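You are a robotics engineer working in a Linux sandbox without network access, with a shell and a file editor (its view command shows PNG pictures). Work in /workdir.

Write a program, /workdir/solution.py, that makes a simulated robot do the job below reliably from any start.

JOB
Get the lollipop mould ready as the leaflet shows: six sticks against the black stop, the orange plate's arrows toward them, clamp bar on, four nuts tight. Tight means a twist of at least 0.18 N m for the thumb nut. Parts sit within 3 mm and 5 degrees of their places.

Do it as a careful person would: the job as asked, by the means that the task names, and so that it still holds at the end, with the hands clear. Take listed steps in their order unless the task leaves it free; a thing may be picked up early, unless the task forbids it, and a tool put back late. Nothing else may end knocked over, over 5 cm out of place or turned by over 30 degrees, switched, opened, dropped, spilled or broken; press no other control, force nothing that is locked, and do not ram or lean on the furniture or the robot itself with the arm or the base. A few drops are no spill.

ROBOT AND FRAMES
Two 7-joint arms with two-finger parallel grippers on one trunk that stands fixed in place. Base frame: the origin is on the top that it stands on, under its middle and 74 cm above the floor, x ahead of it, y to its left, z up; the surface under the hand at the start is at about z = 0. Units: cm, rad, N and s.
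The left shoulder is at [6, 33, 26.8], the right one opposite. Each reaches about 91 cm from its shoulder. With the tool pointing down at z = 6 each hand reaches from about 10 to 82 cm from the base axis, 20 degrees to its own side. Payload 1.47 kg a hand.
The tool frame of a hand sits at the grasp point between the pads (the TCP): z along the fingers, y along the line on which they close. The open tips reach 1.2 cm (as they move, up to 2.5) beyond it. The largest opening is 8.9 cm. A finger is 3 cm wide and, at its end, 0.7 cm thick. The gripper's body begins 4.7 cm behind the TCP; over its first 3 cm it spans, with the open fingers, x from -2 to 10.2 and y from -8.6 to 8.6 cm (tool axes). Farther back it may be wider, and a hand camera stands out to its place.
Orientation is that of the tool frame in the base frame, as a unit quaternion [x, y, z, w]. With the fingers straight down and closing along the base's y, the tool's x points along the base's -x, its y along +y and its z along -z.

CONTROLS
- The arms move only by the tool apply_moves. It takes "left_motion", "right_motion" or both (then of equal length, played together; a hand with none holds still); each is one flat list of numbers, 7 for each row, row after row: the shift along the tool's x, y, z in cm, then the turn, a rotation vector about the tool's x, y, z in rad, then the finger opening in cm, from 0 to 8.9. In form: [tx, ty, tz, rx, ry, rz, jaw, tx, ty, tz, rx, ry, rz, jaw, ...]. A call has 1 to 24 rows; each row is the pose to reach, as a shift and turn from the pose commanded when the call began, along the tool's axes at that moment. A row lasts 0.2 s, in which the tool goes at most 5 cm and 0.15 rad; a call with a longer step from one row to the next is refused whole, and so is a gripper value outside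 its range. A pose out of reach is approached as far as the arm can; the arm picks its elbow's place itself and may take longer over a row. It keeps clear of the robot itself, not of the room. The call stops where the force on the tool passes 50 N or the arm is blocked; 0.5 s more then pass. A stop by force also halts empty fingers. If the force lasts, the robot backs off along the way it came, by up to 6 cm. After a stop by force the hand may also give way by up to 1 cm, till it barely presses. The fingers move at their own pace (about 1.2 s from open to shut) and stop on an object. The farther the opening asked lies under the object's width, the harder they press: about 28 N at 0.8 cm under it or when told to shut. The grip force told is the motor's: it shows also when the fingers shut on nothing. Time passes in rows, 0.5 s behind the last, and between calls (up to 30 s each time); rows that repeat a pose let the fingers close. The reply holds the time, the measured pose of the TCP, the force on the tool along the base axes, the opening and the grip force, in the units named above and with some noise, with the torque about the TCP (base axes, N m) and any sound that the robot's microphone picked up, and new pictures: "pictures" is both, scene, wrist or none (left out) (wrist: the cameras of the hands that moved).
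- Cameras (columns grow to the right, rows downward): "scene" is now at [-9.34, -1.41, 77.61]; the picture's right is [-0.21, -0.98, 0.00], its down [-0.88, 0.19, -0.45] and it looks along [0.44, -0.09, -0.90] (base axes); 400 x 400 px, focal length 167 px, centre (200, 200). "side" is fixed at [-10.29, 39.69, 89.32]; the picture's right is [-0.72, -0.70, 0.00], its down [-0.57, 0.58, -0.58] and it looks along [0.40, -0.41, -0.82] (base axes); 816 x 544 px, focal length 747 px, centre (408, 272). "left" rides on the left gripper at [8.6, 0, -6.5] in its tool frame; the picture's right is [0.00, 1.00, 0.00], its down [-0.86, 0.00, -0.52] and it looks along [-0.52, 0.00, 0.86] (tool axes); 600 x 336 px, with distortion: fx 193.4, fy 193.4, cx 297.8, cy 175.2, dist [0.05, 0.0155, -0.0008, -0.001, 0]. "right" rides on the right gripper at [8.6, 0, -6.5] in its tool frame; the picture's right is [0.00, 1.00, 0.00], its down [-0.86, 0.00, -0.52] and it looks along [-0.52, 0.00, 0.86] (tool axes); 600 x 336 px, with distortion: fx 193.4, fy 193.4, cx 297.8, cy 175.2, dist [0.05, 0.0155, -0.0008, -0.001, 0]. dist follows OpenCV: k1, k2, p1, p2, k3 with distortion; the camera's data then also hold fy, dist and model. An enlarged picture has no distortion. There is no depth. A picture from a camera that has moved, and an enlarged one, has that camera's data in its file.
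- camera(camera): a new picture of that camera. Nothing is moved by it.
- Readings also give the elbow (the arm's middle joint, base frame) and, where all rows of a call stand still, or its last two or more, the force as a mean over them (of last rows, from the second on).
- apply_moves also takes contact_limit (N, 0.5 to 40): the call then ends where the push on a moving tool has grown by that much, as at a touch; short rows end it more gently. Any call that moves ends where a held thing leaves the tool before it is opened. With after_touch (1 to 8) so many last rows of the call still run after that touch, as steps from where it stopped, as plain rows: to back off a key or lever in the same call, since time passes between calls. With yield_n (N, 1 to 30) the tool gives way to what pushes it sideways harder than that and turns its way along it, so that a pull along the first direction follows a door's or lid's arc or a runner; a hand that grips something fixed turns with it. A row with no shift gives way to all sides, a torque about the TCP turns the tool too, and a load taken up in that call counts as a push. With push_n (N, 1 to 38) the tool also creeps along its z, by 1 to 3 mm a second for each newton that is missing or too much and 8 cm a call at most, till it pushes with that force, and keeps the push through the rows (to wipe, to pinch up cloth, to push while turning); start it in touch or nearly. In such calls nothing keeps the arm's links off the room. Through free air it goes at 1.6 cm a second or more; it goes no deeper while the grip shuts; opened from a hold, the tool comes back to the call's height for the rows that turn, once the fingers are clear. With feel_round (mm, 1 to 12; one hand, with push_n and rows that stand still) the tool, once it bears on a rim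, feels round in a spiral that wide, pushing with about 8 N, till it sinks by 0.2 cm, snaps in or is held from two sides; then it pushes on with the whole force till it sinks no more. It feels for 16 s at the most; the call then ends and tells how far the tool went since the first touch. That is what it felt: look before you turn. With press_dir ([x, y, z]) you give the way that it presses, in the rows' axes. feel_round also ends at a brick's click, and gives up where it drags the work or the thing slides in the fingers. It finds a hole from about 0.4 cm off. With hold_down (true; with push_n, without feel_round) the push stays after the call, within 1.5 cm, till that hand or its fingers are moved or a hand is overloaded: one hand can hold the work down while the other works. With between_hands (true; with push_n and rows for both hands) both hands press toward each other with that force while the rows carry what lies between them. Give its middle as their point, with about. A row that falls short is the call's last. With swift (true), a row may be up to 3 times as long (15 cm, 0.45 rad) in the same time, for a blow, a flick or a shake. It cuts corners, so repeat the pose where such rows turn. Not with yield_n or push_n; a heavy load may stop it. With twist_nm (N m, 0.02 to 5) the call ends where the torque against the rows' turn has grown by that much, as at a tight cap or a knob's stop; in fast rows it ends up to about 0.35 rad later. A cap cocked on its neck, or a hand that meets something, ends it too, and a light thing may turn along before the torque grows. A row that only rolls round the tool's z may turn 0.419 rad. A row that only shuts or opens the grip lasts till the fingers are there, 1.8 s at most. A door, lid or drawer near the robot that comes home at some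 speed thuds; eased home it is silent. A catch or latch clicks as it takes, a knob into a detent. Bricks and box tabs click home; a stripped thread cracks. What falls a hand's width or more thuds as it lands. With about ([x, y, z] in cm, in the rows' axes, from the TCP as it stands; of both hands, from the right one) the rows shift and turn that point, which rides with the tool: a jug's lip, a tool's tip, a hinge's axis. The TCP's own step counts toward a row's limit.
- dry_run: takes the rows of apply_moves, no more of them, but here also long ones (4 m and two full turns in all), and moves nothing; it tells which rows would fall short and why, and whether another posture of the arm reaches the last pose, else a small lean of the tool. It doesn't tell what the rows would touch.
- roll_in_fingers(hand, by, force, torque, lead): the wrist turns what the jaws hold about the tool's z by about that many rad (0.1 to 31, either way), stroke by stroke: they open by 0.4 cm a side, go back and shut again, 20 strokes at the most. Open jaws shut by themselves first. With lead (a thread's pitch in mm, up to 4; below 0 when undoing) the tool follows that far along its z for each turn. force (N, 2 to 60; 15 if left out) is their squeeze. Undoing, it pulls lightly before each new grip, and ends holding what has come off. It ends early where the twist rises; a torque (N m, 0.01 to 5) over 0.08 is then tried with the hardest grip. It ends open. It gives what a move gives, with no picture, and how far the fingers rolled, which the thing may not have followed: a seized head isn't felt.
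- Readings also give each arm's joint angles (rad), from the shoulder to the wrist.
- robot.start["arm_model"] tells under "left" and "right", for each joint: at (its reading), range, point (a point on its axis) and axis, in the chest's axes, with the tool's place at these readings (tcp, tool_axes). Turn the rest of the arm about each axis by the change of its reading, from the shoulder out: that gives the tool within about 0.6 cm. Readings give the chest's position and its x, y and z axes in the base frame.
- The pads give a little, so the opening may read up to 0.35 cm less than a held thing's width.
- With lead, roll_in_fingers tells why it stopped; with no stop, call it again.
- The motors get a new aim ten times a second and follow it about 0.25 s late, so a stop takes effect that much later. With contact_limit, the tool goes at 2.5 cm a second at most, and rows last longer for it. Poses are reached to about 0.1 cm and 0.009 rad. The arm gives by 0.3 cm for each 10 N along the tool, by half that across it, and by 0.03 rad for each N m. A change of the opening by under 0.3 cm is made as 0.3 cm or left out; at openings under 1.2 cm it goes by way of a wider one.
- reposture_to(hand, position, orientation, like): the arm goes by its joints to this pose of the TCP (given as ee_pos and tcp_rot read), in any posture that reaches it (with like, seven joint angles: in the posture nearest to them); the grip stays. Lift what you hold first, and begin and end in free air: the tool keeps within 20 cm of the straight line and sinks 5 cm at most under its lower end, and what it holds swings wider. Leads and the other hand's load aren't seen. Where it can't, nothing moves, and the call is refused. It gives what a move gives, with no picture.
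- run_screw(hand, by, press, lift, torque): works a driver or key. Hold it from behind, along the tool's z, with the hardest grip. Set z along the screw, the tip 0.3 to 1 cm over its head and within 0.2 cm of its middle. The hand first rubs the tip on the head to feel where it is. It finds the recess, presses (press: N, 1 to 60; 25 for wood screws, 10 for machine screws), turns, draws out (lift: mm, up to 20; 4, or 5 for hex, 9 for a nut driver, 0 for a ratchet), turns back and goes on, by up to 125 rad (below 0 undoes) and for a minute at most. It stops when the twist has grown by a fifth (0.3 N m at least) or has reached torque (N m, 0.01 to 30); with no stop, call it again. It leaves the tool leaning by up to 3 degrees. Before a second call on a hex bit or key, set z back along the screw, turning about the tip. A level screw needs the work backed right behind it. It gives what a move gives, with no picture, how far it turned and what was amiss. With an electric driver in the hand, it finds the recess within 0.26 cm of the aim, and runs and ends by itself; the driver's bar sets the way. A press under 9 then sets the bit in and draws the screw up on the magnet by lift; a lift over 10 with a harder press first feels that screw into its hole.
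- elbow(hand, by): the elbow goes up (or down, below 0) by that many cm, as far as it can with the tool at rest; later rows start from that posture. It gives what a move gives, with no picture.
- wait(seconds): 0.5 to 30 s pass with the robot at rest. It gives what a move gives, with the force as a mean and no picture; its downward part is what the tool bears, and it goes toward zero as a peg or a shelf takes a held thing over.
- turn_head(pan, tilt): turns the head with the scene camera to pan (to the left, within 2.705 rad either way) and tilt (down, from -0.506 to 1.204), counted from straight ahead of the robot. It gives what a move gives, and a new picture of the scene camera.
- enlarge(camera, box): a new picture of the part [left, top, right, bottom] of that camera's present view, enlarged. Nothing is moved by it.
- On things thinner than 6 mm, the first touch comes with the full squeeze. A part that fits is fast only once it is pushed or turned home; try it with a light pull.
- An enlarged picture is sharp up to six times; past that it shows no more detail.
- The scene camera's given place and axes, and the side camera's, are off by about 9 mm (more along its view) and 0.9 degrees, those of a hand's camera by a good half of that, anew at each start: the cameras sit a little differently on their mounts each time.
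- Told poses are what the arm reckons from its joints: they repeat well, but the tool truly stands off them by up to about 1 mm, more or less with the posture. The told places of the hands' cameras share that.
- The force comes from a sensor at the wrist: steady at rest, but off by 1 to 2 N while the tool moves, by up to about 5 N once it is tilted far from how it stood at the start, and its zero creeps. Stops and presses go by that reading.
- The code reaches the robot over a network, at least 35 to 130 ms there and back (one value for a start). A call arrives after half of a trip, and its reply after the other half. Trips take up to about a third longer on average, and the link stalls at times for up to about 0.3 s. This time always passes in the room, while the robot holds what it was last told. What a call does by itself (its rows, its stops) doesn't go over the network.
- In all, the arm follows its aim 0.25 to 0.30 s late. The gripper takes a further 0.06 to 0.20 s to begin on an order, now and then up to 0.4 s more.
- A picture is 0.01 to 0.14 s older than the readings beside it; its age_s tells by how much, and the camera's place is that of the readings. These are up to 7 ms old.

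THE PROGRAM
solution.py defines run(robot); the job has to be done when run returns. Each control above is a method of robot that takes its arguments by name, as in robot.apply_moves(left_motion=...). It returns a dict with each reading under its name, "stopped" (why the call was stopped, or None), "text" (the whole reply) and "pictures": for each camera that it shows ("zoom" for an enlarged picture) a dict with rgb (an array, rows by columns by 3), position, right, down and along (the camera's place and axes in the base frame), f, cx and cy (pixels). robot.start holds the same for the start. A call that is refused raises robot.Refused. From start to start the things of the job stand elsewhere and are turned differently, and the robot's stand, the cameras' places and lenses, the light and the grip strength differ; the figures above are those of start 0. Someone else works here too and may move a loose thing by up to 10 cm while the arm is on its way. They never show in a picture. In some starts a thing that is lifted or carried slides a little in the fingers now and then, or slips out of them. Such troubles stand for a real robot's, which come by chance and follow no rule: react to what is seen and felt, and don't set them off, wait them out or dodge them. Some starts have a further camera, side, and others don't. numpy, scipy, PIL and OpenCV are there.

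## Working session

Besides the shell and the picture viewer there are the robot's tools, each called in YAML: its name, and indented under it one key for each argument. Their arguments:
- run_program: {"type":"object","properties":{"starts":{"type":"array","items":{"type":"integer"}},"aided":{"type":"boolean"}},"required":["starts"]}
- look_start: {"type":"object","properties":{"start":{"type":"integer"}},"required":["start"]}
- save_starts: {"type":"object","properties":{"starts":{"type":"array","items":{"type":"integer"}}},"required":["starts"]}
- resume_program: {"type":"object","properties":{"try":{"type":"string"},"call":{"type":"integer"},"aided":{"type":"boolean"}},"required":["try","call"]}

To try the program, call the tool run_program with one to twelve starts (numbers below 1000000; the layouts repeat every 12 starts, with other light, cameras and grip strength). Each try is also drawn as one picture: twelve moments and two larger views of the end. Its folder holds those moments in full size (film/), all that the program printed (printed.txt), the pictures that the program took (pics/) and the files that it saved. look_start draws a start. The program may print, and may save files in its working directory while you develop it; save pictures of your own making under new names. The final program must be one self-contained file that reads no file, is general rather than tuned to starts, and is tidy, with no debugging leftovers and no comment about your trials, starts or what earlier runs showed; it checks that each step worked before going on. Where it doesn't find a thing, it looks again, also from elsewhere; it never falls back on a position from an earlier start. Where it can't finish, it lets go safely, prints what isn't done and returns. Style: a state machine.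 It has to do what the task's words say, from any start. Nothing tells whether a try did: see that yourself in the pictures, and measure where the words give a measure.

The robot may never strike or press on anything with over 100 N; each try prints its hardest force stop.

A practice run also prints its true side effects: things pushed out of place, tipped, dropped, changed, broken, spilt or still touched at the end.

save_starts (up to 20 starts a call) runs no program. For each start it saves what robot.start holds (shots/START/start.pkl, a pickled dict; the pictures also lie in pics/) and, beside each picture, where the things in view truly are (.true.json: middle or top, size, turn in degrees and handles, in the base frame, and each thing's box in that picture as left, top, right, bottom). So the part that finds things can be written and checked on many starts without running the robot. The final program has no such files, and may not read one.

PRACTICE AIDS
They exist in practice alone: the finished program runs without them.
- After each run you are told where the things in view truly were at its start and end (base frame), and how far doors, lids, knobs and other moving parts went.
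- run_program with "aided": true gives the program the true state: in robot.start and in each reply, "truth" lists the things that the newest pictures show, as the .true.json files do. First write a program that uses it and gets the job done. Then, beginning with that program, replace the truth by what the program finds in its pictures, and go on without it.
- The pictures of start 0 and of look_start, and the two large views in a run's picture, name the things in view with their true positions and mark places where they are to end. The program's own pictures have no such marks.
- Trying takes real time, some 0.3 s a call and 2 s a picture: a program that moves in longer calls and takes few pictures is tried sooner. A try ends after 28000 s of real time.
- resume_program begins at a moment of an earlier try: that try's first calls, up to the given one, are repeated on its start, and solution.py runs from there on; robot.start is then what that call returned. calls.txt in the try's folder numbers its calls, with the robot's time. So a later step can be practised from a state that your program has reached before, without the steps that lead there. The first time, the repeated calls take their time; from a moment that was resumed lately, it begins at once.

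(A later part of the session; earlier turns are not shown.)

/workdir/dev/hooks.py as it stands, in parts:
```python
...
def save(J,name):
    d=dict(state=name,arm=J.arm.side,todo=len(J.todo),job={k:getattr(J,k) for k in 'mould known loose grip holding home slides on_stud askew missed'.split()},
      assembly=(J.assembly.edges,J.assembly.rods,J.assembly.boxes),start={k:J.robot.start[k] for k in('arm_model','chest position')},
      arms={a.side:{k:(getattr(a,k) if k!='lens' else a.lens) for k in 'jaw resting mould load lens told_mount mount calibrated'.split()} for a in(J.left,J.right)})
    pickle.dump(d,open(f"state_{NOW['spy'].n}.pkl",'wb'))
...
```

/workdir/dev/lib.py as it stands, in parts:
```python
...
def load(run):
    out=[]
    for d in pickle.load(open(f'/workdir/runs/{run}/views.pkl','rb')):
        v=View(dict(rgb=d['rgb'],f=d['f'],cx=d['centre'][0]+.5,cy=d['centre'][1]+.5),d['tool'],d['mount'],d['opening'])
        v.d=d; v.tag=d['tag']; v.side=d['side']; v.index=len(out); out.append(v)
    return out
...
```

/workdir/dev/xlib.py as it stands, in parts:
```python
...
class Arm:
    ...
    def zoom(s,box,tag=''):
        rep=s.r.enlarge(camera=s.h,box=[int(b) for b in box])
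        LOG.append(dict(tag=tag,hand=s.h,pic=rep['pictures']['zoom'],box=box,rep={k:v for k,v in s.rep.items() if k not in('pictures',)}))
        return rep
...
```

run_program:
  starts: [228,229,230,231,232,233,234,235,236,237,238,239]

```text
start 228: the program ran to its end; ended at 1076 s after 709 calls; force stops 0; side effects: none; picture: runs/058_start228/film.png
truly, at the start (base frame, cm): lollipop mould base middle [18.7, -8.5, 2.0], turned -91.0 degrees; lollipop stick middle [32.4, 24.1, 1.9], turned -80.0 degrees; lollipop stick middle [33.0, 20.5, 1.9], turned -80.0 degrees; lollipop stick middle [33.7, 17.0, 1.9], turned -80.0 degrees; lollipop stick middle [34.3, 13.5, 1.9], turned -80.0 degrees; lollipop stick middle [34.9, 9.9, 1.9], turned -80.0 degrees; lollipop stick middle [35.6, 6.4, 1.9], turned -80.0 degrees; mould top plate middle [31.6, -43.6, 1.9], turned -114.0 degrees; clamp bar middle [24.3, -40.3, 1.8], turned -114.0 degrees; thumb nut middle [30.4, 30.5, 0.8], turned -100.0 degrees; thumb nut middle [16.9, 14.9, 0.8], turned -102.0 degrees; thumb nut middle [19.2, 9.8, 0.8], turned -81.0 degrees; thumb nut middle [35.3, -2.0, 0.8], turned -116.0 degrees; mould leaflet middle [52.0, -7.2, 13.3], turned -90.0 degrees; cocoa butter tub middle [63.5, 23.5, 4.8], turned -90.0 degrees; sprinkles tub middle [63.5, 42.0, 4.8], turned -90.0 degrees
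truly, at the end (base frame, cm): lollipop mould base middle [19.2, -7.8, 2.0], turned -89.0 degrees; lollipop stick middle [18.2, -17.8, 2.0], turned -89.0 degrees; lollipop stick middle [18.2, -13.8, 2.0], turned -89.0 degrees; lollipop stick middle [18.2, -9.8, 2.0], turned -89.0 degrees; lollipop stick middle [18.1, -5.7, 2.0], turned -89.0 degrees; lollipop stick middle [18.0, 2.2, 2.0], turned -89.0 degrees; lollipop stick middle [18.1, -1.8, 2.0], turned -89.0 degrees; mould top plate middle [22.9, -7.6, 2.5], turned -89.0 degrees; clamp bar middle [15.1, -7.7, 2.6], turned -89.0 degrees; thumb nut middle [22.8, 5.4, 3.7], turned 144.0 degrees; thumb nut middle [15.0, 5.3, 3.7], turned 166.0 degrees; thumb nut middle [15.3, -20.9, 3.7], turned 161.0 degrees; thumb nut middle [23.1, -20.8, 3.7], turned -172.0 degrees; milk powder tub middle [63.5, -62.0, 4.8], turned -90.0 degrees; plate rest middle [27.9, -42.0, 0.7], turned -114.0 degrees; icing sugar tub middle [63.5, -43.5, 4.8], turned -90.0 degrees
stick 4: it stands 2.0 mm off the stop
The mould is ready.

start 229: the program ran to its end; ended at 1044 s after 712 calls; force stops 0; side effects: none; picture: runs/058_start229/film.png
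truly, at the start (base frame, cm): lollipop mould base middle [18.7, -3.6, 2.0], turned -100.0 degrees; lollipop stick middle [34.6, 24.9, 1.9], turned -89.0 degrees; lollipop stick middle [34.7, 21.3, 1.9], turned -89.0 degrees; lollipop stick middle [34.7, 17.7, 1.9], turned -89.0 degrees; lollipop stick middle [34.8, 14.1, 1.9], turned -89.0 degrees; lollipop stick middle [34.8, 10.5, 1.9], turned -89.0 degrees; lollipop stick middle [34.9, 6.9, 1.9], turned -89.0 degrees; mould top plate middle [29.8, -41.0, 1.9], turned -108.0 degrees; clamp bar middle [22.2, -38.5, 1.8], turned -108.0 degrees; thumb nut middle [14.8, 25.9, 0.8], turned -57.0 degrees; thumb nut middle [29.8, 30.9, 0.8], turned -88.0 degrees; thumb nut middle [25.6, 24.6, 0.8], turned -109.0 degrees; thumb nut middle [23.6, 16.7, 0.8], turned -103.0 degrees; mould leaflet middle [60.7, -4.7, 13.3], turned -85.0 degrees; stick rest middle [34.8, 15.9, 1.1], turned -89.0 degrees; cocoa butter tub middle [63.5, 28.5, 4.8], turned -90.0 degrees
truly, at the end (base frame, cm): lollipop mould base middle [18.6, -3.5, 2.0], turned -101.0 degrees; lollipop stick middle [18.6, 2.6, 2.0], turned -101.0 degrees; lollipop stick middle [19.3, 6.6, 2.0], turned -101.0 degrees; lollipop stick middle [17.9, -1.3, 2.0], turned -101.0 degrees; lollipop stick middle [17.1, -5.2, 2.0], turned -101.0 degrees; lollipop stick middle [16.4, -9.2, 2.0], turned -100.0 degrees; lollipop stick middle [15.7, -13.2, 2.0], turned -101.0 degrees; mould top plate middle [22.3, -4.2, 2.5], turned -101.0 degrees; clamp bar middle [14.5, -2.8, 2.6], turned 80.0 degrees; thumb nut middle [16.9, 10.1, 3.7], turned -69.0 degrees; thumb nut middle [12.2, -15.6, 3.7], turned -173.0 degrees; thumb nut middle [19.8, -17.1, 3.7], turned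 -160.0 degrees; thumb nut middle [24.6, 8.7, 3.7], turned -128.0 degrees; milk powder tub middle [63.5, -57.0, 4.8], turned -90.0 degrees; plate rest middle [26.0, -39.7, 0.7], turned -108.0 degrees; sprinkles tub middle [63.5, 47.0, 4.8], turned -90.0 degrees
clamp bar: it has moved in the fingers
The mould is ready.

start 230: the program ran to its end; ended at 997 s after 672 calls; force stops 0; side effects: none; picture: runs/058_start230/film.png
truly, at the start (base frame, cm): lollipop mould base middle [20.2, -4.6, 2.0], turned -99.0 degrees; lollipop stick middle [33.5, 34.6, 1.9], turned -66.0 degrees; lollipop stick middle [35.0, 31.3, 1.9], turned -66.0 degrees; lollipop stick middle [36.4, 27.9, 1.9], turned -66.0 degrees; lollipop stick middle [37.8, 24.6, 1.9], turned -66.0 degrees; lollipop stick middle [39.3, 21.3, 1.9], turned -66.0 degrees; lollipop stick middle [40.7, 18.0, 1.9], turned -66.0 degrees; mould top plate middle [26.8, -40.6, 1.9], turned -96.0 degrees; clamp bar middle [18.8, -39.8, 1.8], turned -96.0 degrees; thumb nut middle [22.5, 35.5, 0.8], turned -94.0 degrees; thumb nut middle [25.0, 26.0, 0.8], turned -106.0 degrees; thumb nut middle [15.7, 15.8, 0.8], turned -50.0 degrees; thumb nut middle [26.0, 17.5, 0.8], turned -89.0 degrees; mould leaflet middle [60.3, -3.2, 13.3], turned -95.0 degrees; stick rest middle [37.1, 26.2, 1.1], turned -66.0 degrees; cocoa butter tub middle [63.5, 28.5, 4.8], turned -90.0 degrees
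truly, at the end (base frame, cm): lollipop mould base middle [20.1, -4.6, 2.0], turned -99.0 degrees; lollipop stick middle [19.3, -2.5, 2.0], turned -99.0 degrees; lollipop stick middle [19.9, 1.4, 2.0], turned -99.0 degrees; lollipop stick middle [20.6, 5.4, 2.0], turned -99.0 degrees; lollipop stick middle [17.5, -14.4, 2.0], turned -99.0 degrees; lollipop stick middle [18.1, -10.4, 2.0], turned -99.0 degrees; lollipop stick middle [18.7, -6.4, 2.0], turned -99.0 degrees; mould top plate middle [23.8, -5.2, 2.5], turned -99.0 degrees; clamp bar middle [16.1, -4.1, 2.6], turned 81.0 degrees; thumb nut middle [18.0, 8.9, 3.7], turned -164.0 degrees; thumb nut middle [14.1, -17.0, 3.7], turned 157.0 degrees; thumb nut middle [21.8, -18.1, 3.7], turned -131.0 degrees; thumb nut middle [25.8, 7.8, 3.7], turned -153.0 degrees; milk powder tub middle [63.5, -57.0, 4.8], turned -90.0 degrees; sprinkles tub middle [63.5, 47.0, 4.8], turned -90.0 degrees; plate rest middle [22.8, -40.2, 0.7], turned -96.0 degrees
The mould is ready.

start 231: the program ran to its end; ended at 1043 s after 721 calls; force stops 0; side effects: none; picture: runs/058_start231/film.png
truly, at the start (base frame, cm): lollipop mould base middle [14.6, -11.2, 2.0], turned -92.0 degrees; lollipop stick middle [33.9, 24.5, 1.9], turned -98.0 degrees; lollipop stick middle [33.4, 21.0, 1.9], turned -98.0 degrees; lollipop stick middle [32.8, 17.4, 1.9], turned -98.0 degrees; lollipop stick middle [32.3, 13.8, 1.9], turned -98.0 degrees; lollipop stick middle [31.8, 10.3, 1.9], turned -98.0 degrees; lollipop stick middle [31.3, 6.7, 1.9], turned -98.0 degrees; mould top plate middle [31.3, -45.2, 1.9], turned -82.0 degrees; clamp bar middle [23.3, -46.3, 1.8], turned -82.0 degrees; thumb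 nut middle [22.8, 28.1, 0.8], turned -113.0 degrees; thumb nut middle [6.0, 11.8, 0.8], turned -51.0 degrees; thumb nut middle [14.7, 9.2, 0.8], turned -101.0 degrees; thumb nut middle [21.6, 9.3, 0.8], turned -98.0 degrees; mould leaflet middle [50.2, -9.6, 13.3], turned -90.0 degrees; sprinkles tub middle [58.5, 42.0, 4.8], turned -90.0 degrees; cocoa butter tub middle [58.5, 23.5, 4.8], turned -90.0 degrees
truly, at the end (base frame, cm): lollipop mould base middle [17.2, -8.5, 2.0], turned -80.0 degrees; lollipop stick middle [16.4, -10.6, 2.0], turned -80.0 degrees; lollipop stick middle [17.9, -18.6, 2.0], turned -80.0 degrees; lollipop stick middle [17.2, -14.6, 2.0], turned -79.0 degrees; lollipop stick middle [15.7, -6.7, 2.0], turned -80.0 degrees; lollipop stick middle [15.1, -2.8, 2.0], turned -80.0 degrees; lollipop stick middle [14.4, 1.1, 2.0], turned -80.0 degrees; mould top plate middle [20.9, -7.8, 2.5], turned -80.0 degrees; clamp bar middle [13.2, -9.2, 2.6], turned 100.0 degrees; thumb nut middle [23.1, -20.7, 3.7], turned 125.0 degrees; thumb nut middle [10.8, 3.7, 3.7], turned -54.0 degrees; thumb nut middle [15.4, -22.1, 3.7], turned -134.0 degrees; thumb nut middle [18.5, 5.0, 3.7], turned -131.0 degrees; milk powder tub middle [58.5, -62.0, 4.8], turned -90.0 degrees; plate rest middle [27.3, -45.7, 0.7], turned -82.0 degrees; icing sugar tub middle [58.5, -43.5, 4.8], turned -90.0 degrees
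nut 3: the fingers did not get hold of it
The mould is ready.

start 232: the program ran to its end; ended at 1037 s after 694 calls; force stops 0; side effects: none; picture: runs/058_start232/film.png
truly, at the start (base frame, cm): lollipop mould base middle [19.2, -13.4, 2.0], turned -92.0 degrees; lollipop stick middle [33.6, 25.3, 1.9], turned -79.0 degrees; lollipop stick middle [34.3, 21.8, 1.9], turned -79.0 degrees; lollipop stick middle [35.0, 18.2, 1.9], turned -79.0 degrees; lollipop stick middle [35.7, 14.7, 1.9], turned -79.0 degrees; lollipop stick middle [36.3, 11.2, 1.9], turned -79.0 degrees; lollipop stick middle [37.0, 7.6, 1.9], turned -79.0 degrees; mould top plate middle [30.7, -51.8, 1.9], turned -102.0 degrees; clamp bar middle [22.9, -50.2, 1.8], turned -102.0 degrees; thumb nut middle [17.9, 25.0, 0.8], turned -103.0 degrees; thumb nut middle [14.8, 12.9, 0.8], turned -93.0 degrees; thumb nut middle [20.2, 14.3, 0.8], turned -62.0 degrees; thumb nut middle [36.0, -6.7, 0.8], turned -59.0 degrees; mould leaflet middle [55.5, -14.9, 13.3], turned -88.0 degrees; stick rest middle [35.3, 16.4, 1.1], turned -79.0 degrees; cocoa butter tub middle [63.5, 18.5, 4.8], turned -90.0 degrees
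truly, at the end (base frame, cm): lollipop mould base middle [20.8, -12.4, 2.0], turned -80.0 degrees; lollipop stick middle [21.5, -22.5, 2.0], turned -80.0 degrees; lollipop stick middle [20.8, -18.5, 2.0], turned -80.0 degrees; lollipop stick middle [18.0, -2.7, 2.0], turned -80.0 degrees; lollipop stick middle [18.7, -6.7, 2.0], turned -80.0 degrees; lollipop stick middle [19.4, -10.6, 2.0], turned -80.0 degrees; lollipop stick middle [20.1, -14.5, 2.0], turned -80.0 degrees; mould top plate middle [24.5, -11.8, 2.5], turned -80.0 degrees; clamp bar middle [16.8, -13.1, 2.6], turned 100.0 degrees; thumb nut middle [14.5, -0.2, 3.7], turned -138.0 degrees; thumb nut middle [26.7, -24.7, 3.7], turned -97.0 degrees; thumb nut middle [19.0, -26.0, 3.7], turned -80.0 degrees; thumb nut middle [22.2, 1.2, 3.7], turned -91.0 degrees; plate rest middle [26.8, -51.0, 0.7], turned -102.0 degrees; milk powder tub middle [63.5, -67.0, 4.8], turned -90.0 degrees; icing sugar tub middle [63.5, -48.5, 4.8], turned -90.0 degrees
The mould is ready.

start 233: the program ran to its end; ended at 1477 s after 1000 calls; force stops 0; side effects: none; picture: runs/058_start233/film.png
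truly, at the start (base frame, cm): lollipop mould base middle [15.8, -3.9, 2.0], turned -85.0 degrees; lollipop stick middle [32.7, 27.2, 1.9], turned -95.0 degrees; lollipop stick middle [32.3, 23.6, 1.9], turned -95.0 degrees; lollipop stick middle [32.0, 20.0, 1.9], turned -95.0 degrees; lollipop stick middle [31.7, 16.4, 1.9], turned -95.0 degrees; lollipop stick middle [31.4, 12.9, 1.9], turned -95.0 degrees; lollipop stick middle [31.1, 9.3, 1.9], turned -95.0 degrees; mould top plate middle [30.1, -38.1, 1.9], turned -79.0 degrees; clamp bar middle [22.2, -39.6, 1.8], turned -79.0 degrees; thumb nut middle [29.3, 33.9, 0.8], turned -98.0 degrees; thumb nut middle [6.6, 14.8, 0.8], turned -87.0 degrees; thumb nut middle [12.5, 15.6, 0.8], turned -117.0 degrees; thumb nut middle [21.8, 18.6, 0.8], turned -94.0 degrees; mould leaflet middle [51.9, -6.2, 13.3], turned -87.0 degrees; sprinkles tub middle [58.5, 47.0, 4.8], turned -90.0 degrees; cocoa butter tub middle [58.5, 28.5, 4.8], turned -90.0 degrees
truly, at the end (base frame, cm): lollipop mould base middle [15.9, -4.0, 2.0], turned -84.0 degrees; lollipop stick middle [15.4, -10.0, 2.0], turned 96.0 degrees; lollipop stick middle [15.8, -14.0, 2.0], turned -84.0 degrees; lollipop stick middle [14.6, -2.1, 2.0], turned -84.0 degrees; lollipop stick middle [13.8, 5.9, 2.0], turned -84.0 degrees; lollipop stick middle [14.2, 1.9, 2.0], turned -84.0 degrees; lollipop stick middle [15.0, -6.0, 2.0], turned -84.0 degrees; mould top plate middle [19.6, -3.5, 2.5], turned -84.0 degrees; clamp bar middle [11.8, -4.4, 2.6], turned 96.0 degrees; thumb nut middle [18.2, 9.5, 3.7], turned -131.0 degrees; thumb nut middle [10.4, 8.7, 3.7], turned -141.0 degrees; thumb nut middle [20.9, -16.6, 3.7], turned -108.0 degrees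; thumb nut middle [13.1, -17.4, 3.7], turned -143.0 degrees; milk powder tub middle [58.5, -57.0, 4.8], turned -90.0 degrees; sprinkles tub middle [58.5, 47.0, 4.8], turned -90.0 degrees; plate rest middle [26.2, -38.9, 0.7], turned -79.0 degrees
stick 2: the left hand did not arrive: stopped in row 5 (left hand): the held thing left the tool; the commanded pose is now the measured one
stick 2: the fingers did not get hold of it
stick 2: the fingers did not get hold of it
stick 4: the fingers did not get hold of it
stick 4: the fingers did not get hold of it
stick 4: the fingers did not get hold of it
stick 4: it slipped out of the fingers
The mould is ready.

start 234: the program ran to its end; ended at 1108 s after 743 calls; force stops 0; side effects: none; picture: runs/058_start234/film.png
truly, at the start (base frame, cm): lollipop mould base middle [26.2, -8.7, 2.0], turned -85.0 degrees; lollipop stick middle [33.5, 28.1, 1.9], turned -90.0 degrees; lollipop stick middle [33.5, 24.5, 1.9], turned -90.0 degrees; lollipop stick middle [33.5, 20.9, 1.9], turned -90.0 degrees; lollipop stick middle [33.5, 17.3, 1.9], turned -90.0 degrees; lollipop stick middle [33.5, 13.7, 1.9], turned -90.0 degrees; lollipop stick middle [33.5, 10.1, 1.9], turned -90.0 degrees; mould top plate middle [27.4, -41.4, 1.9], turned -85.0 degrees; clamp bar middle [19.5, -42.1, 1.8], turned -85.0 degrees; thumb nut middle [13.0, 24.0, 0.8], turned -103.0 degrees; thumb nut middle [14.6, 17.3, 0.8], turned -93.0 degrees; thumb nut middle [14.6, 11.6, 0.8], turned -82.0 degrees; thumb nut middle [25.2, 12.9, 0.8], turned -116.0 degrees; mould leaflet middle [55.1, -9.4, 13.3], turned -74.0 degrees; sprinkles tub middle [63.5, 42.0, 4.8], turned -90.0 degrees; stick rest middle [33.5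, 19.0, 1.1], turned -90.0 degrees
truly, at the end (base frame, cm): lollipop mould base middle [26.3, -8.6, 2.0], turned -85.0 degrees; lollipop stick middle [24.2, 1.3, 2.0], turned -84.0 degrees; lollipop stick middle [26.2, -18.7, 2.0], turned -85.0 degrees; lollipop stick middle [25.8, -14.7, 2.0], turned -85.0 degrees; lollipop stick middle [25.4, -10.7, 2.0], turned -84.0 degrees; lollipop stick middle [25.0, -6.8, 2.0], turned -84.0 degrees; lollipop stick middle [24.6, -2.7, 2.0], turned -84.0 degrees; mould top plate middle [30.0, -8.3, 2.5], turned -85.0 degrees; clamp bar middle [22.2, -9.0, 2.6], turned -84.0 degrees; thumb nut middle [31.2, -21.3, 3.7], turned -149.0 degrees; thumb nut middle [23.4, -22.0, 3.7], turned -158.0 degrees; thumb nut middle [28.7, 4.8, 3.7], turned -91.0 degrees; thumb nut middle [20.9, 4.0, 3.7], turned -108.0 degrees; milk powder tub middle [63.5, -62.0, 4.8], turned -90.0 degrees; blue plug middle [25.6, 88.5, 0.6], turned -90.0 degrees; plate rest middle [23.4, -41.7, 0.7], turned -85.0 degrees
nut 1: the left hand did not arrive: stopped in row 2 (left hand): the held thing left the tool; the commanded pose is now the measured one
The mould is ready.

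start 235: the program ran to its end; ended at 1178 s after 784 calls; force stops 0; side effects: none; picture: runs/058_start235/film.png
truly, at the start (base frame, cm): lollipop mould base middle [25.3, -9.9, 2.0], turned -83.0 degrees; lollipop stick middle [37.6, 29.6, 1.9], turned -82.0 degrees; lollipop stick middle [38.1, 26.1, 1.9], turned -82.0 degrees; lollipop stick middle [38.6, 22.5, 1.9], turned -82.0 degrees; lollipop stick middle [39.1, 18.9, 1.9], turned -82.0 degrees; lollipop stick middle [39.6, 15.4, 1.9], turned -82.0 degrees; lollipop stick middle [40.2, 11.8, 1.9], turned -82.0 degrees; mould top plate middle [28.8, -45.8, 1.9], turned -66.0 degrees; clamp bar middle [21.5, -49.0, 1.8], turned -66.0 degrees; thumb nut middle [21.2, 32.1, 0.8], turned -63.0 degrees; thumb nut middle [23.3, 23.8, 0.8], turned -66.0 degrees; thumb nut middle [20.3, 14.7, 0.8], turned -99.0 degrees; thumb nut middle [22.0, 9.7, 0.8], turned -69.0 degrees; mould leaflet middle [61.8, -10.2, 13.3], turned -93.0 degrees; sprinkles tub middle [68.5, 42.0, 4.8], turned -90.0 degrees; stick rest middle [38.9, 20.6, 1.1], turned -82.0 degrees
truly, at the end (base frame, cm): lollipop mould base middle [25.2, -9.9, 2.0], turned -83.0 degrees; lollipop stick middle [24.5, -12.0, 2.0], turned -82.0 degrees; lollipop stick middle [22.8, -0.1, 2.0], turned -83.0 degrees; lollipop stick middle [23.4, -4.1, 2.0], turned -82.0 degrees; lollipop stick middle [23.9, -8.1, 2.0], turned 98.0 degrees; lollipop stick middle [24.9, -16.0, 2.0], turned -82.0 degrees; lollipop stick middle [25.5, -20.0, 2.0], turned -82.0 degrees; mould top plate middle [28.9, -9.4, 2.5], turned -83.0 degrees; clamp bar middle [21.2, -10.4, 2.6], turned 98.0 degrees; thumb nut middle [19.5, 2.6,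 3.7], turned -116.0 degrees; thumb nut middle [30.6, -22.4, 3.7], turned -99.0 degrees; thumb nut middle [22.9, -23.4, 3.7], turned -120.0 degrees; thumb nut middle [27.2, 3.6, 3.7], turned -90.0 degrees; plate rest middle [25.1, -47.4, 0.7], turned -66.0 degrees; blue plug middle [30.7, 88.5, 0.6], turned -90.0 degrees; milk powder tub middle [68.5, -62.0, 4.8], turned -90.0 degrees
stick 3: the left hand did not arrive: stopped in row 1 (left hand): the held thing left the tool; the commanded pose is now the measured one
stick 3: it is not where it was seen
stick 4: it slipped out of the fingers
stick 1: it stands 1.6 mm off the stop
stick 2: it stands 1.4 mm off the stop
The mould is ready.

start 236: the program ran to its end; ended at 1626 s after 1205 calls; force stops 0; side effects: none; picture: runs/058_start236/film.png
truly, at the start (base frame, cm): lollipop mould base middle [25.6, -6.0, 2.0], turned -100.0 degrees; lollipop stick middle [32.8, 32.1, 1.9], turned -85.0 degrees; lollipop stick middle [33.1, 28.5, 1.9], turned -85.0 degrees; lollipop stick middle [33.4, 24.9, 1.9], turned -85.0 degrees; lollipop stick middle [33.8, 21.3, 1.9], turned -85.0 degrees; lollipop stick middle [34.1, 17.7, 1.9], turned -85.0 degrees; lollipop stick middle [34.4, 14.1, 1.9], turned -85.0 degrees; mould top plate middle [34.1, -41.4, 1.9], turned -103.0 degrees; clamp bar middle [26.3, -39.5, 1.8], turned -103.0 degrees; thumb nut middle [12.7, 24.6, 0.8], turned -109.0 degrees; thumb nut middle [21.2, 29.1, 0.8], turned -104.0 degrees; thumb nut middle [12.7, 13.5, 0.8], turned -100.0 degrees; thumb nut middle [24.7, 15.7, 0.8], turned -99.0 degrees; mould leaflet middle [52.1, -2.5, 13.3], turned -92.0 degrees; sprinkles tub middle [63.5, 47.0, 4.8], turned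 -90.0 degrees; cocoa butter tub middle [63.5, 28.5, 4.8], turned -90.0 degrees
truly, at the end (base frame, cm): lollipop mould base middle [25.5, -6.0, 2.0], turned -100.0 degrees; lollipop stick middle [26.2, 4.0, 2.0], turned -100.0 degrees; lollipop stick middle [24.8, -3.9, 2.0], turned -100.0 degrees; lollipop stick middle [25.5, 0.1, 2.0], turned -100.0 degrees; lollipop stick middle [22.7, -15.6, 2.0], turned -100.0 degrees; lollipop stick middle [23.4, -11.7, 2.0], turned -100.0 degrees; lollipop stick middle [24.1, -7.7, 2.0], turned -100.0 degrees; mould top plate middle [29.1, -6.6, 2.5], turned -100.0 degrees; clamp bar middle [21.4, -5.3, 2.6], turned -100.0 degrees; thumb nut middle [26.8, -19.5, 3.7], turned -114.0 degrees; thumb nut middle [15.6, 30.7, 0.8], turned -104.0 degrees; thumb nut middle [19.2, -18.2, 3.7], turned -132.0 degrees; thumb nut middle [31.4, 6.2, 3.7], turned -164.0 degrees; milk powder tub middle [63.5, -57.0, 4.8], turned -90.0 degrees; plate rest middle [30.2, -40.5, 0.7], turned -103.0 degrees; sprinkles tub middle [63.5, 47.0, 4.8], turned -90.0 degrees
nut 2: the fingers did not get hold of it
nut 2: it is not where it was seen
nut 4: the left hand cannot get down to it
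nut 4: the left hand cannot get down to it
nut 4: the left hand finds no way to [16.1 30.5 12. ]
nut 4: the left hand cannot get down to it
nut 4: it is not where it was seen
nut 4: it is not where it was seen
nut 4: it is not where it was seen
nut 4: the left hand finds no way to [16.2 31.  12. ]
nut 4: it is not where it was seen
nut 4: it is not where it was seen
Not done: nut 4

start 237: the program ran to its end; ended at 973 s after 645 calls; force stops 0; side effects: none; picture: runs/058_start237/film.png
truly, at the start (base frame, cm): lollipop mould base middle [23.3, -8.5, 2.0], turned -82.0 degrees; lollipop stick middle [38.3, 22.6, 1.9], turned -62.0 degrees; lollipop stick middle [40.0, 19.4, 1.9], turned -62.0 degrees; lollipop stick middle [41.7, 16.3, 1.9], turned -62.0 degrees; lollipop stick middle [43.4, 13.1, 1.9], turned -62.0 degrees; lollipop stick middle [45.0, 9.9, 1.9], turned -62.0 degrees; lollipop stick middle [46.7, 6.7, 1.9], turned -62.0 degrees; mould top plate middle [28.1, -45.3, 1.9], turned -67.0 degrees; clamp bar middle [20.7, -48.5, 1.8], turned -67.0 degrees; thumb nut middle [20.9, 28.6, 0.8], turned -85.0 degrees; thumb nut middle [24.5, 18.0, 0.8], turned -94.0 degrees; thumb nut middle [17.5, 16.0, 0.8], turned -62.0 degrees; thumb nut middle [24.8, 10.4, 0.8], turned -84.0 degrees; stick rest middle [42.5, 14.6, 1.1], turned -62.0 degrees; mould leaflet middle [65.5, -8.5, 13.3], turned -96.0 degrees; cocoa butter tub middle [68.5, 23.5, 4.8], turned -90.0 degrees
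truly, at the end (base frame, cm): lollipop mould base middle [23.2, -8.5, 2.0], turned -82.0 degrees; lollipop stick middle [23.5, -18.5, 2.0], turned -82.0 degrees; lollipop stick middle [22.4, -10.6, 2.0], turned -82.0 degrees; lollipop stick middle [22.9, -14.6, 2.0], turned -82.0 degrees; lollipop stick middle [21.9, -6.6, 2.0], turned -82.0 degrees; lollipop stick middle [21.3, -2.6, 2.0], turned -82.0 degrees; lollipop stick middle [20.8, 1.3, 2.0], turned -82.0 degrees; mould top plate middle [26.9, -7.9, 2.5], turned -82.0 degrees; clamp bar middle [19.1, -9.0, 2.6], turned -83.0 degrees; thumb nut middle [17.4, 4.0, 3.7], turned -153.0 degrees; thumb nut middle [20.9, -22.0, 3.7], turned -130.0 degrees; thumb nut middle [28.6, -20.9, 3.7], turned -127.0 degrees; thumb nut middle [25.1, 5.0, 3.7], turned -118.0 degrees; plate rest middle [24.4, -46.9, 0.7], turned -67.0 degrees; blue plug middle [30.7, 88.5, 0.6], turned -90.0 degrees; milk powder tub middle [68.5, -62.0, 4.8], turned -90.0 degrees
The mould is ready.

start 238: the program ran to its end; ended at 1086 s after 749 calls; force stops 0; side effects: none; picture: runs/058_start238/film.png
truly, at the start (base frame, cm): lollipop mould base middle [20.1, 14.8, 2.0], turned -96.0 degrees; lollipop stick middle [35.8, 55.6, 1.9], turned -94.0 degrees; lollipop stick middle [35.5, 52.1, 1.9], turned -94.0 degrees; lollipop stick middle [35.3, 48.5, 1.9], turned -94.0 degrees; lollipop stick middle [35.0, 44.9, 1.9], turned -94.0 degrees; lollipop stick middle [34.7, 41.3, 1.9], turned -94.0 degrees; lollipop stick middle [34.5, 37.7, 1.9], turned -94.0 degrees; mould top plate middle [22.1, -18.9, 1.9], turned -91.0 degrees; clamp bar middle [14.1, -18.9, 1.8], turned -91.0 degrees; thumb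 nut middle [19.0, 48.4, 0.8], turned -72.0 degrees; thumb nut middle [16.7, 35.5, 0.8], turned -68.0 degrees; thumb nut middle [18.9, 42.1, 0.8], turned -109.0 degrees; thumb nut middle [31.7, 25.3, 0.8], turned -88.0 degrees; mould leaflet middle [52.8, 18.1, 13.3], turned -92.0 degrees; stick rest middle [35.1, 46.6, 1.1], turned -94.0 degrees; cocoa butter tub middle [63.5, 48.5, 4.8], turned -90.0 degrees
truly, at the end (base frame, cm): lollipop mould base middle [20.5, 14.0, 2.0], turned -104.0 degrees; lollipop stick middle [20.9, 20.1, 2.0], turned 76.0 degrees; lollipop stick middle [19.9, 16.2, 2.0], turned 76.0 degrees; lollipop stick middle [18.9, 12.3, 2.0], turned 76.0 degrees; lollipop stick middle [18.0, 8.4, 2.0], turned 76.0 degrees; lollipop stick middle [17.1, 4.6, 2.0], turned -104.0 degrees; lollipop stick middle [21.8, 24.0, 2.0], turned 76.0 degrees; mould top plate middle [24.0, 13.2, 2.5], turned -104.0 degrees; clamp bar middle [16.5, 15.1, 2.6], turned 76.0 degrees; thumb nut middle [27.2, 25.9, 3.7], turned -155.0 degrees; thumb nut middle [19.6, 27.7, 3.7], turned -82.0 degrees; thumb nut middle [13.4, 2.3, 3.7], turned 149.0 degrees; thumb nut middle [20.9, 0.4, 3.7], turned -141.0 degrees; stick rest middle [35.1, 46.7, 1.1], turned -94.0 degrees; sprinkles tub middle [63.5, 67.0, 4.8], turned -90.0 degrees; cocoa butter tub middle [63.5, 48.5, 4.8], turned -90.0 degrees
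nut 3: the left hand cannot get down to it
nut 4: the left hand cannot get down to it
The mould is ready.

start 239: the program ran to its end; ended at 1077 s after 726 calls; force stops 0; side effects: none; picture: runs/058_start239/film.png
truly, at the start (base frame, cm): lollipop mould base middle [25.6, -10.1, 2.0], turned -81.0 degrees; lollipop stick middle [42.0, 15.6, 1.9], turned -78.0 degrees; lollipop stick middle [42.7, 12.1, 1.9], turned -78.0 degrees; lollipop stick middle [43.5, 8.6, 1.9], turned -78.0 degrees; lollipop stick middle [44.2, 5.0, 1.9], turned -78.0 degrees; lollipop stick middle [44.9, 1.5, 1.9], turned -78.0 degrees; lollipop stick middle [45.7, -2.0, 1.9], turned -78.0 degrees; mould top plate middle [43.0, -44.8, 1.9], turned -111.0 degrees; clamp bar middle [35.6, -41.9, 1.8], turned -111.0 degrees; thumb nut middle [16.9, 29.6, 0.8], turned -85.0 degrees; thumb nut middle [35.9, 22.2, 0.8], turned -52.0 degrees; thumb nut middle [24.7, 13.5, 0.8], turned -102.0 degrees; thumb nut middle [33.1, 10.7, 0.8], turned -89.0 degrees; stick rest middle [43.8, 6.7, 1.1], turned -78.0 degrees; mould leaflet middle [63.9, -6.9, 13.3], turned -89.0 degrees; cocoa butter tub middle [68.5, 23.5, 4.8], turned -90.0 degrees
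truly, at the end (base frame, cm): lollipop mould base middle [25.6, -10.1, 2.0], turned -81.0 degrees; lollipop stick middle [24.1, -8.3, 2.0], turned -81.0 degrees; lollipop stick middle [24.8, -12.3, 2.0], turned -80.0 degrees; lollipop stick middle [25.5, -16.2, 2.0], turned -80.0 degrees; lollipop stick middle [26.2, -20.2, 2.0], turned -80.0 degrees; lollipop stick middle [23.5, -4.3, 2.0], turned -81.0 degrees; lollipop stick middle [22.8, -0.4, 2.0], turned -81.0 degrees; mould top plate middle [29.3, -9.5, 2.5], turned -81.0 degrees; clamp bar middle [21.5, -10.7, 2.6], turned -81.0 degrees; thumb nut middle [19.4, 2.1, 3.7], turned -107.0 degrees; thumb nut middle [31.4, -22.4, 3.7], turned -131.0 degrees; thumb nut middle [23.7, -23.7, 3.7], turned -135.0 degrees; thumb nut middle [27.1, 3.4, 3.7], turned -137.0 degrees; plate rest middle [39.3, -43.3, 0.7], turned -111.0 degrees; blue plug middle [30.7, 88.5, 0.6], turned -90.0 degrees; milk powder tub middle [68.5, -62.0, 4.8], turned -90.0 degrees
The mould is ready.
```

```bash
cd /workdir && cp solution.py solution_v058.py; python3 - <<'E'
from PIL import Image, ImageDraw
import glob
fs=sorted(glob.glob('runs/058_start236/pics/*zoom.png'),key=lambda f:int(f.split('/')[-1].split('_')[0]))
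print([int(f.split('/')[-1].split('_')[0]) for f in fs][-110:])
import json,numpy as np
sel=[]
for f in fs:
    c=json.load(open(f[:-3]+'json')); d=np.array([15.6,30.7,1])-c['position']; z=d@c['along']
    u=c['f']*(d@c['right'])/z+c['cx']; v=c['f']*(d@c['down'])/z+c['cy']
    if z>0 and 0<u<600 and 0<v<332 and c['f']>500: sel.append(f)
print(len(sel))
sel=sel[-20:]
M=Image.new('RGB',(1600,1110))
for i,f in enumerate(sel):
    im=Image.open(f).convert('RGB'); im.thumbnail((400,222)); M.paste(im,((i%4)*400,(i//4)*222)); ImageDraw.Draw(M).text(((i%4)*400+4,(i//4)*222+4),f.split('/')[-1],fill=(255,255,0))
M.save('/tmp/c.png')
E
sed -n '/def go_above/,/^$/p' src/g_job.py; sed -n '/def rate/,/^$/p;/def margin/,/^$/p;/def in_reach/,/^$/p' src/e_arm.py
```

```text
[698, 701, 778, 781, 785, 789, 792, 796, 800, 804, 807, 811, 814, 818, 822, 826, 845, 848, 851, 855, 858, 862, 865, 869, 872, 876, 879, 883, 887, 891, 897, 900, 906, 909, 912, 916, 919, 923, 926, 930, 933, 937, 941, 945, 949, 953, 958, 961, 967, 970, 973, 977, 980, 984, 987, 992, 995, 999, 1002, 1006, 1010, 1014, 1019, 1022, 1029, 1032, 1037, 1041, 1044, 1048, 1051, 1055, 1058, 1062, 1065, 1069, 1073, 1077, 1152, 1155, 1158, 1162, 1165, 1169, 1172, 1176, 1180, 1184, 1187, 1191, 1195, 1199, 1204, 1207, 1213, 1216, 1219, 1223, 1226, 1230, 1233, 1237, 1241, 1245, 1248, 1252, 1256, 1260, 1265, 1268]
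0
    def go_above(self, pick):
        """The pick counts as missed until the caller knows better."""
        self.missed.append(pick)
        self.arm.travel(raised(pick, CRUISE_HEIGHT - pick[2, 3]), [pick])
        if not self.arm.in_reach(self.arm.straight([pick], 1.0)):
            raise Trouble(f"the {self.arm.side} hand cannot get down to it")

    def margin(self, q, ends=None):
        """1 for a comfortable posture, 0 at a joint's limit or at an obstacle."""
        tools = self.chain.forward(q)[2]
        foot = (tools @ CAMERA_FOOT)[:, :3]
        floor, places = 2.2, ends or [tools[:, None, :3, 3]]
        if self.mould is not None:
            floor = np.where(MOULD.covers(self.mould, foot, 2.5), 4.6, floor)
            places = places + [max(MOULD.corners(self.mould, -2), key=lambda corner: corner[0])]
        room = self.chain.clearance(q, MAST + self.other.resting, self.load, places)
        margins = [self.chain.slack(q) / 0.25, room / 2, (foot[:, 2] - floor) / 1.5]
        return np.min(margins, 0).clip(max=1)

    def rate(self, goals):
        """The best posture for each goal, and its margin (below 0 where there is none).

    def in_reach(self, poses):
        """Asks the robot itself whether it can follow the poses from where it stands."""
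        poses = np.array(poses)
        if len(poses) > 24:
            poses = poses[np.linspace(0, len(poses) - 1, 24).astype(int)]
        reply = self.robot.dry_run(**{self.side + "_motion": self.rows(poses, self.jaw)})
        return "short" not in reply["text"]
```

View /tmp/c.png

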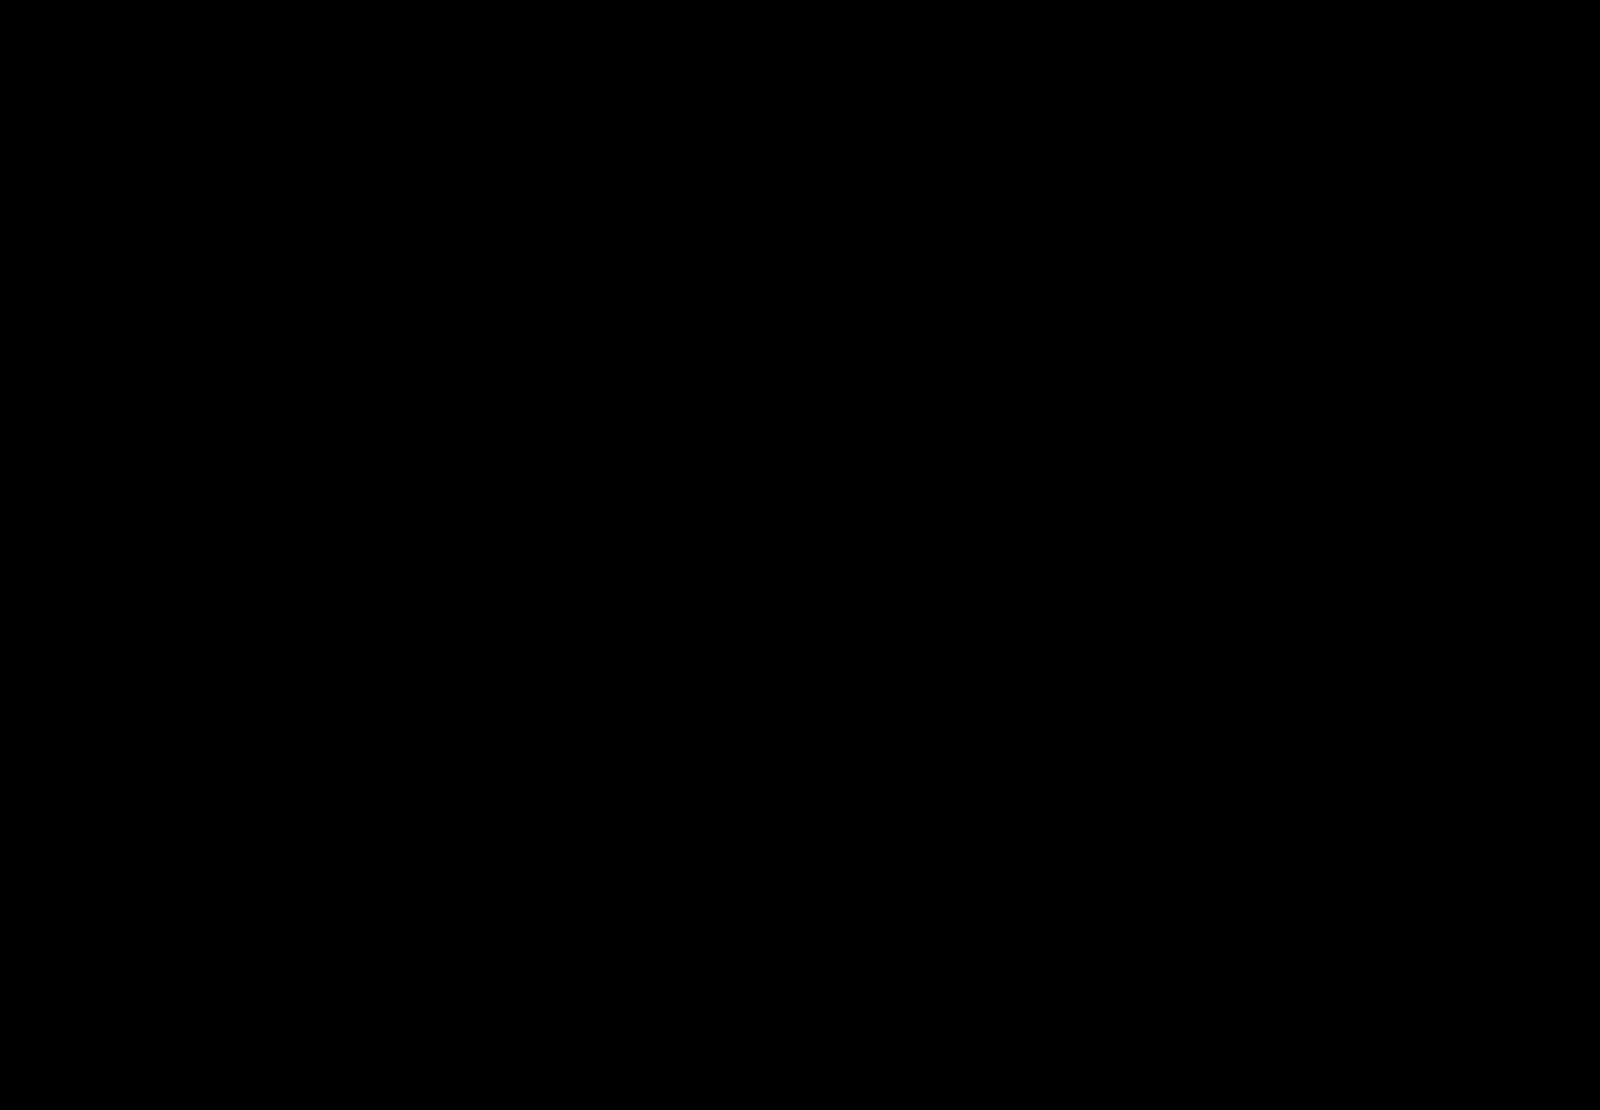

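```bash
cd /workdir && python3 - <<'E'
from PIL import Image, ImageDraw
import glob,json,numpy as np
fs=sorted(glob.glob('runs/058_start236/pics/*zoom.png'),key=lambda f:int(f.split('/')[-1].split('_')[0]))
sel=[]
for f in fs:
    n=int(f.split('/')[-1].split('_')[0]); c=json.load(open(f[:-3]+'json'))
    if n>785 and c['f']>400:
        ray=np.array(c['along'])+(300-c['cx'])/c['f']*np.array(c['right'])+(166-c['cy'])/c['f']*np.array(c['down'])
        p=np.array(c['position']); print(n,(p+ray*(1-p[2])/ray[2]).round(1)); sel.append(f)
sel=sel[::2][:6]+[f for f in fs if f.split('/')[-1][:3] in('804','807')]
M=Image.new('RGB',(1600,444))
for i,f in enumerate(sel):
    im=Image.open(f).convert('RGB'); im.thumbnail((400,222)); M.paste(im,((i%4)*400,(i//4)*222)); ImageDraw.Draw(M).text(((i%4)*400+4,(i//4)*222+4),f.split('/')[-1],fill=(255,255,0))
M.save('/tmp/c.png')
E
awk '$1>=715 && $1<=790' runs/058_start236/calls.txt | awk '{printf "%s:%s ",$1,substr($4,1,5)}'; echo; sed -n '/def rate/,/def in_reach/p' src/e_arm.py | head -60;  sed -n '/def clearance/,/^$/p;/^def hand_balls/,/^$/p;/def links/,/^$/p' src/b_kinematics.py
```

```text
897 [30.1  3.5  1. ]
900 [29.8  4.2  1. ]
958 [30.8  2.9  1. ]
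961 [31.6  3.   1. ]
1019 [30.7  3.4  1. ]
1022 [31.1  3.   1. ]
1204 [30.4  3.5  1. ]
1207 [30.4  4.3  1. ]
1265 [30.9  3.4  1. ]
1268 [31.6  2.9  1. ]
715:enlar 716:repos 717:wait 718:enlar 719:dry_r 720:apply 721:wait 722:enlar 723:repos 724:wait 725:enlar 726:dry_r 727:apply 728:wait 729:enlar 730:repos 731:wait 732:enlar 733:dry_r 734:apply 735:wait 736:enlar 737:repos 738:repos 739:wait 740:enlar 741:dry_r 742:apply 743:wait 744:enlar 745:repos 746:repos 747:repos 748:repos 749:repos 750:repos 751:repos 752:repos 753:dry_r 754:apply 755:repos 756:wait 757:enlar 758:apply 759:wait 760:enlar 761:repos 762:wait 763:enlar 764:dry_r 765:apply 766:wait 767:enlar 768:repos 769:wait 770:enlar 771:dry_r 772:apply 773:wait 774:enlar 775:repos 776:wait 777:enlar 778:dry_r 779:apply 780:wait 781:enlar 782:repos 783:wait 784:enlar 785:dry_r 786:apply 787:wait 788:enlar 789:repos 790:wait 
    def rate(self, goals):
        """The best posture for each goal, and its margin (below 0 where there is none).

        A goal low over the table also has to leave room for the way down to it.
        """
        q, scores = self.postures(goals)
        above = [raised(goal, max(0, CRUISE_HEIGHT - goal[2, 3])) for goal in goals]
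        scores = np.minimum(scores, self.postures(above)[1])
        return q[np.arange(len(q)), scores.argmax(1)], scores.max(1)

    def first_good(self, goals):
        """The earliest goal that is comfortable to reach, or else the best one."""
        scores = np.minimum(self.rate(goals)[1], 0.6)
        return goals[np.argmax(scores - 1e-3 * np.arange(len(goals)))]

    def polar(self, tool, q):
        """Radius, bearing, height, roll and lean; the roll is unwrapped like the last joint."""
        bearing = self.chain.bearing(tool[:3, 3])
        roll = self.chain.sense * (np.pi - q[6])
        roll += wrap(yaw_of(tool) - bearing - roll)
        return np.array([np.hypot(*(tool[:2, 3] - self.chain.shoulder[:2])), bearing, tool[2, 3],
                         roll, lean_of(tool)])

    def arc(self, stops):
        """Poses, a row apart, that swing round the shoulder through the polar stops."""
        def tool_at(radius, bearing, height, roll, lean):
            place = self.chain.shoulder[:2] + radius * np.array([np.cos(bearing), np.sin(bearing)])
            return downward((*place, height), bearing + roll, lean)

        poses = []
        for a, b in zip(stops, stops[1:]):
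            out, around, up, roll, lean = b - a
            length = np.linalg.norm([out, around * max(a[0], b[0]), up])
            count = int(np.ceil(max(length / 4.5, np.hypot(around + roll, lean) / 0.135) - 0.02))
            poses += [tool_at(*stop) for stop in np.linspace(a, b, count + 1)[1:]]
        return poses

    def is_clear(self, q, goal):
        """Whether a way through these postures is free, or no tighter than its own ends."""
        margins = self.margin(np.vstack([self.q, q]), [self.tool[:3, 3], goal[:3, 3]])
        return margins.min() > min(0.1, margins[0] - 0.1, margins[-1] - 0.1)

    def in_reach(self, poses):
def hand_balls(tools, load):
    """The middles, at each pose of the tool, and the radii of the balls round hand and load."""
    balls = np.vstack([HAND_BALLS, *load])
    middles = np.einsum("nij,kj->nki", tools[:, :3, :3], balls[:, :3]) + tools[:, None, :3, 3]
    return middles, balls[:, 3]

    def links(self, q):
        """Capsules that cover the arm in one posture."""
        axes, points, tools = self.forward(q[None])
        shoulder, elbow, wrist = points[0, [0, 3, 4]]
        return self.trunk(axes[0]) + [(shoulder, elbow, 6.0), (elbow, wrist, 6.0),
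                                      (wrist, tools[0, :3, 3], 8.0)]

    def clearance(self, q, capsules, load, places):
        """How far hand, load and forearm stay from the capsules, their trunk and the back row.
```

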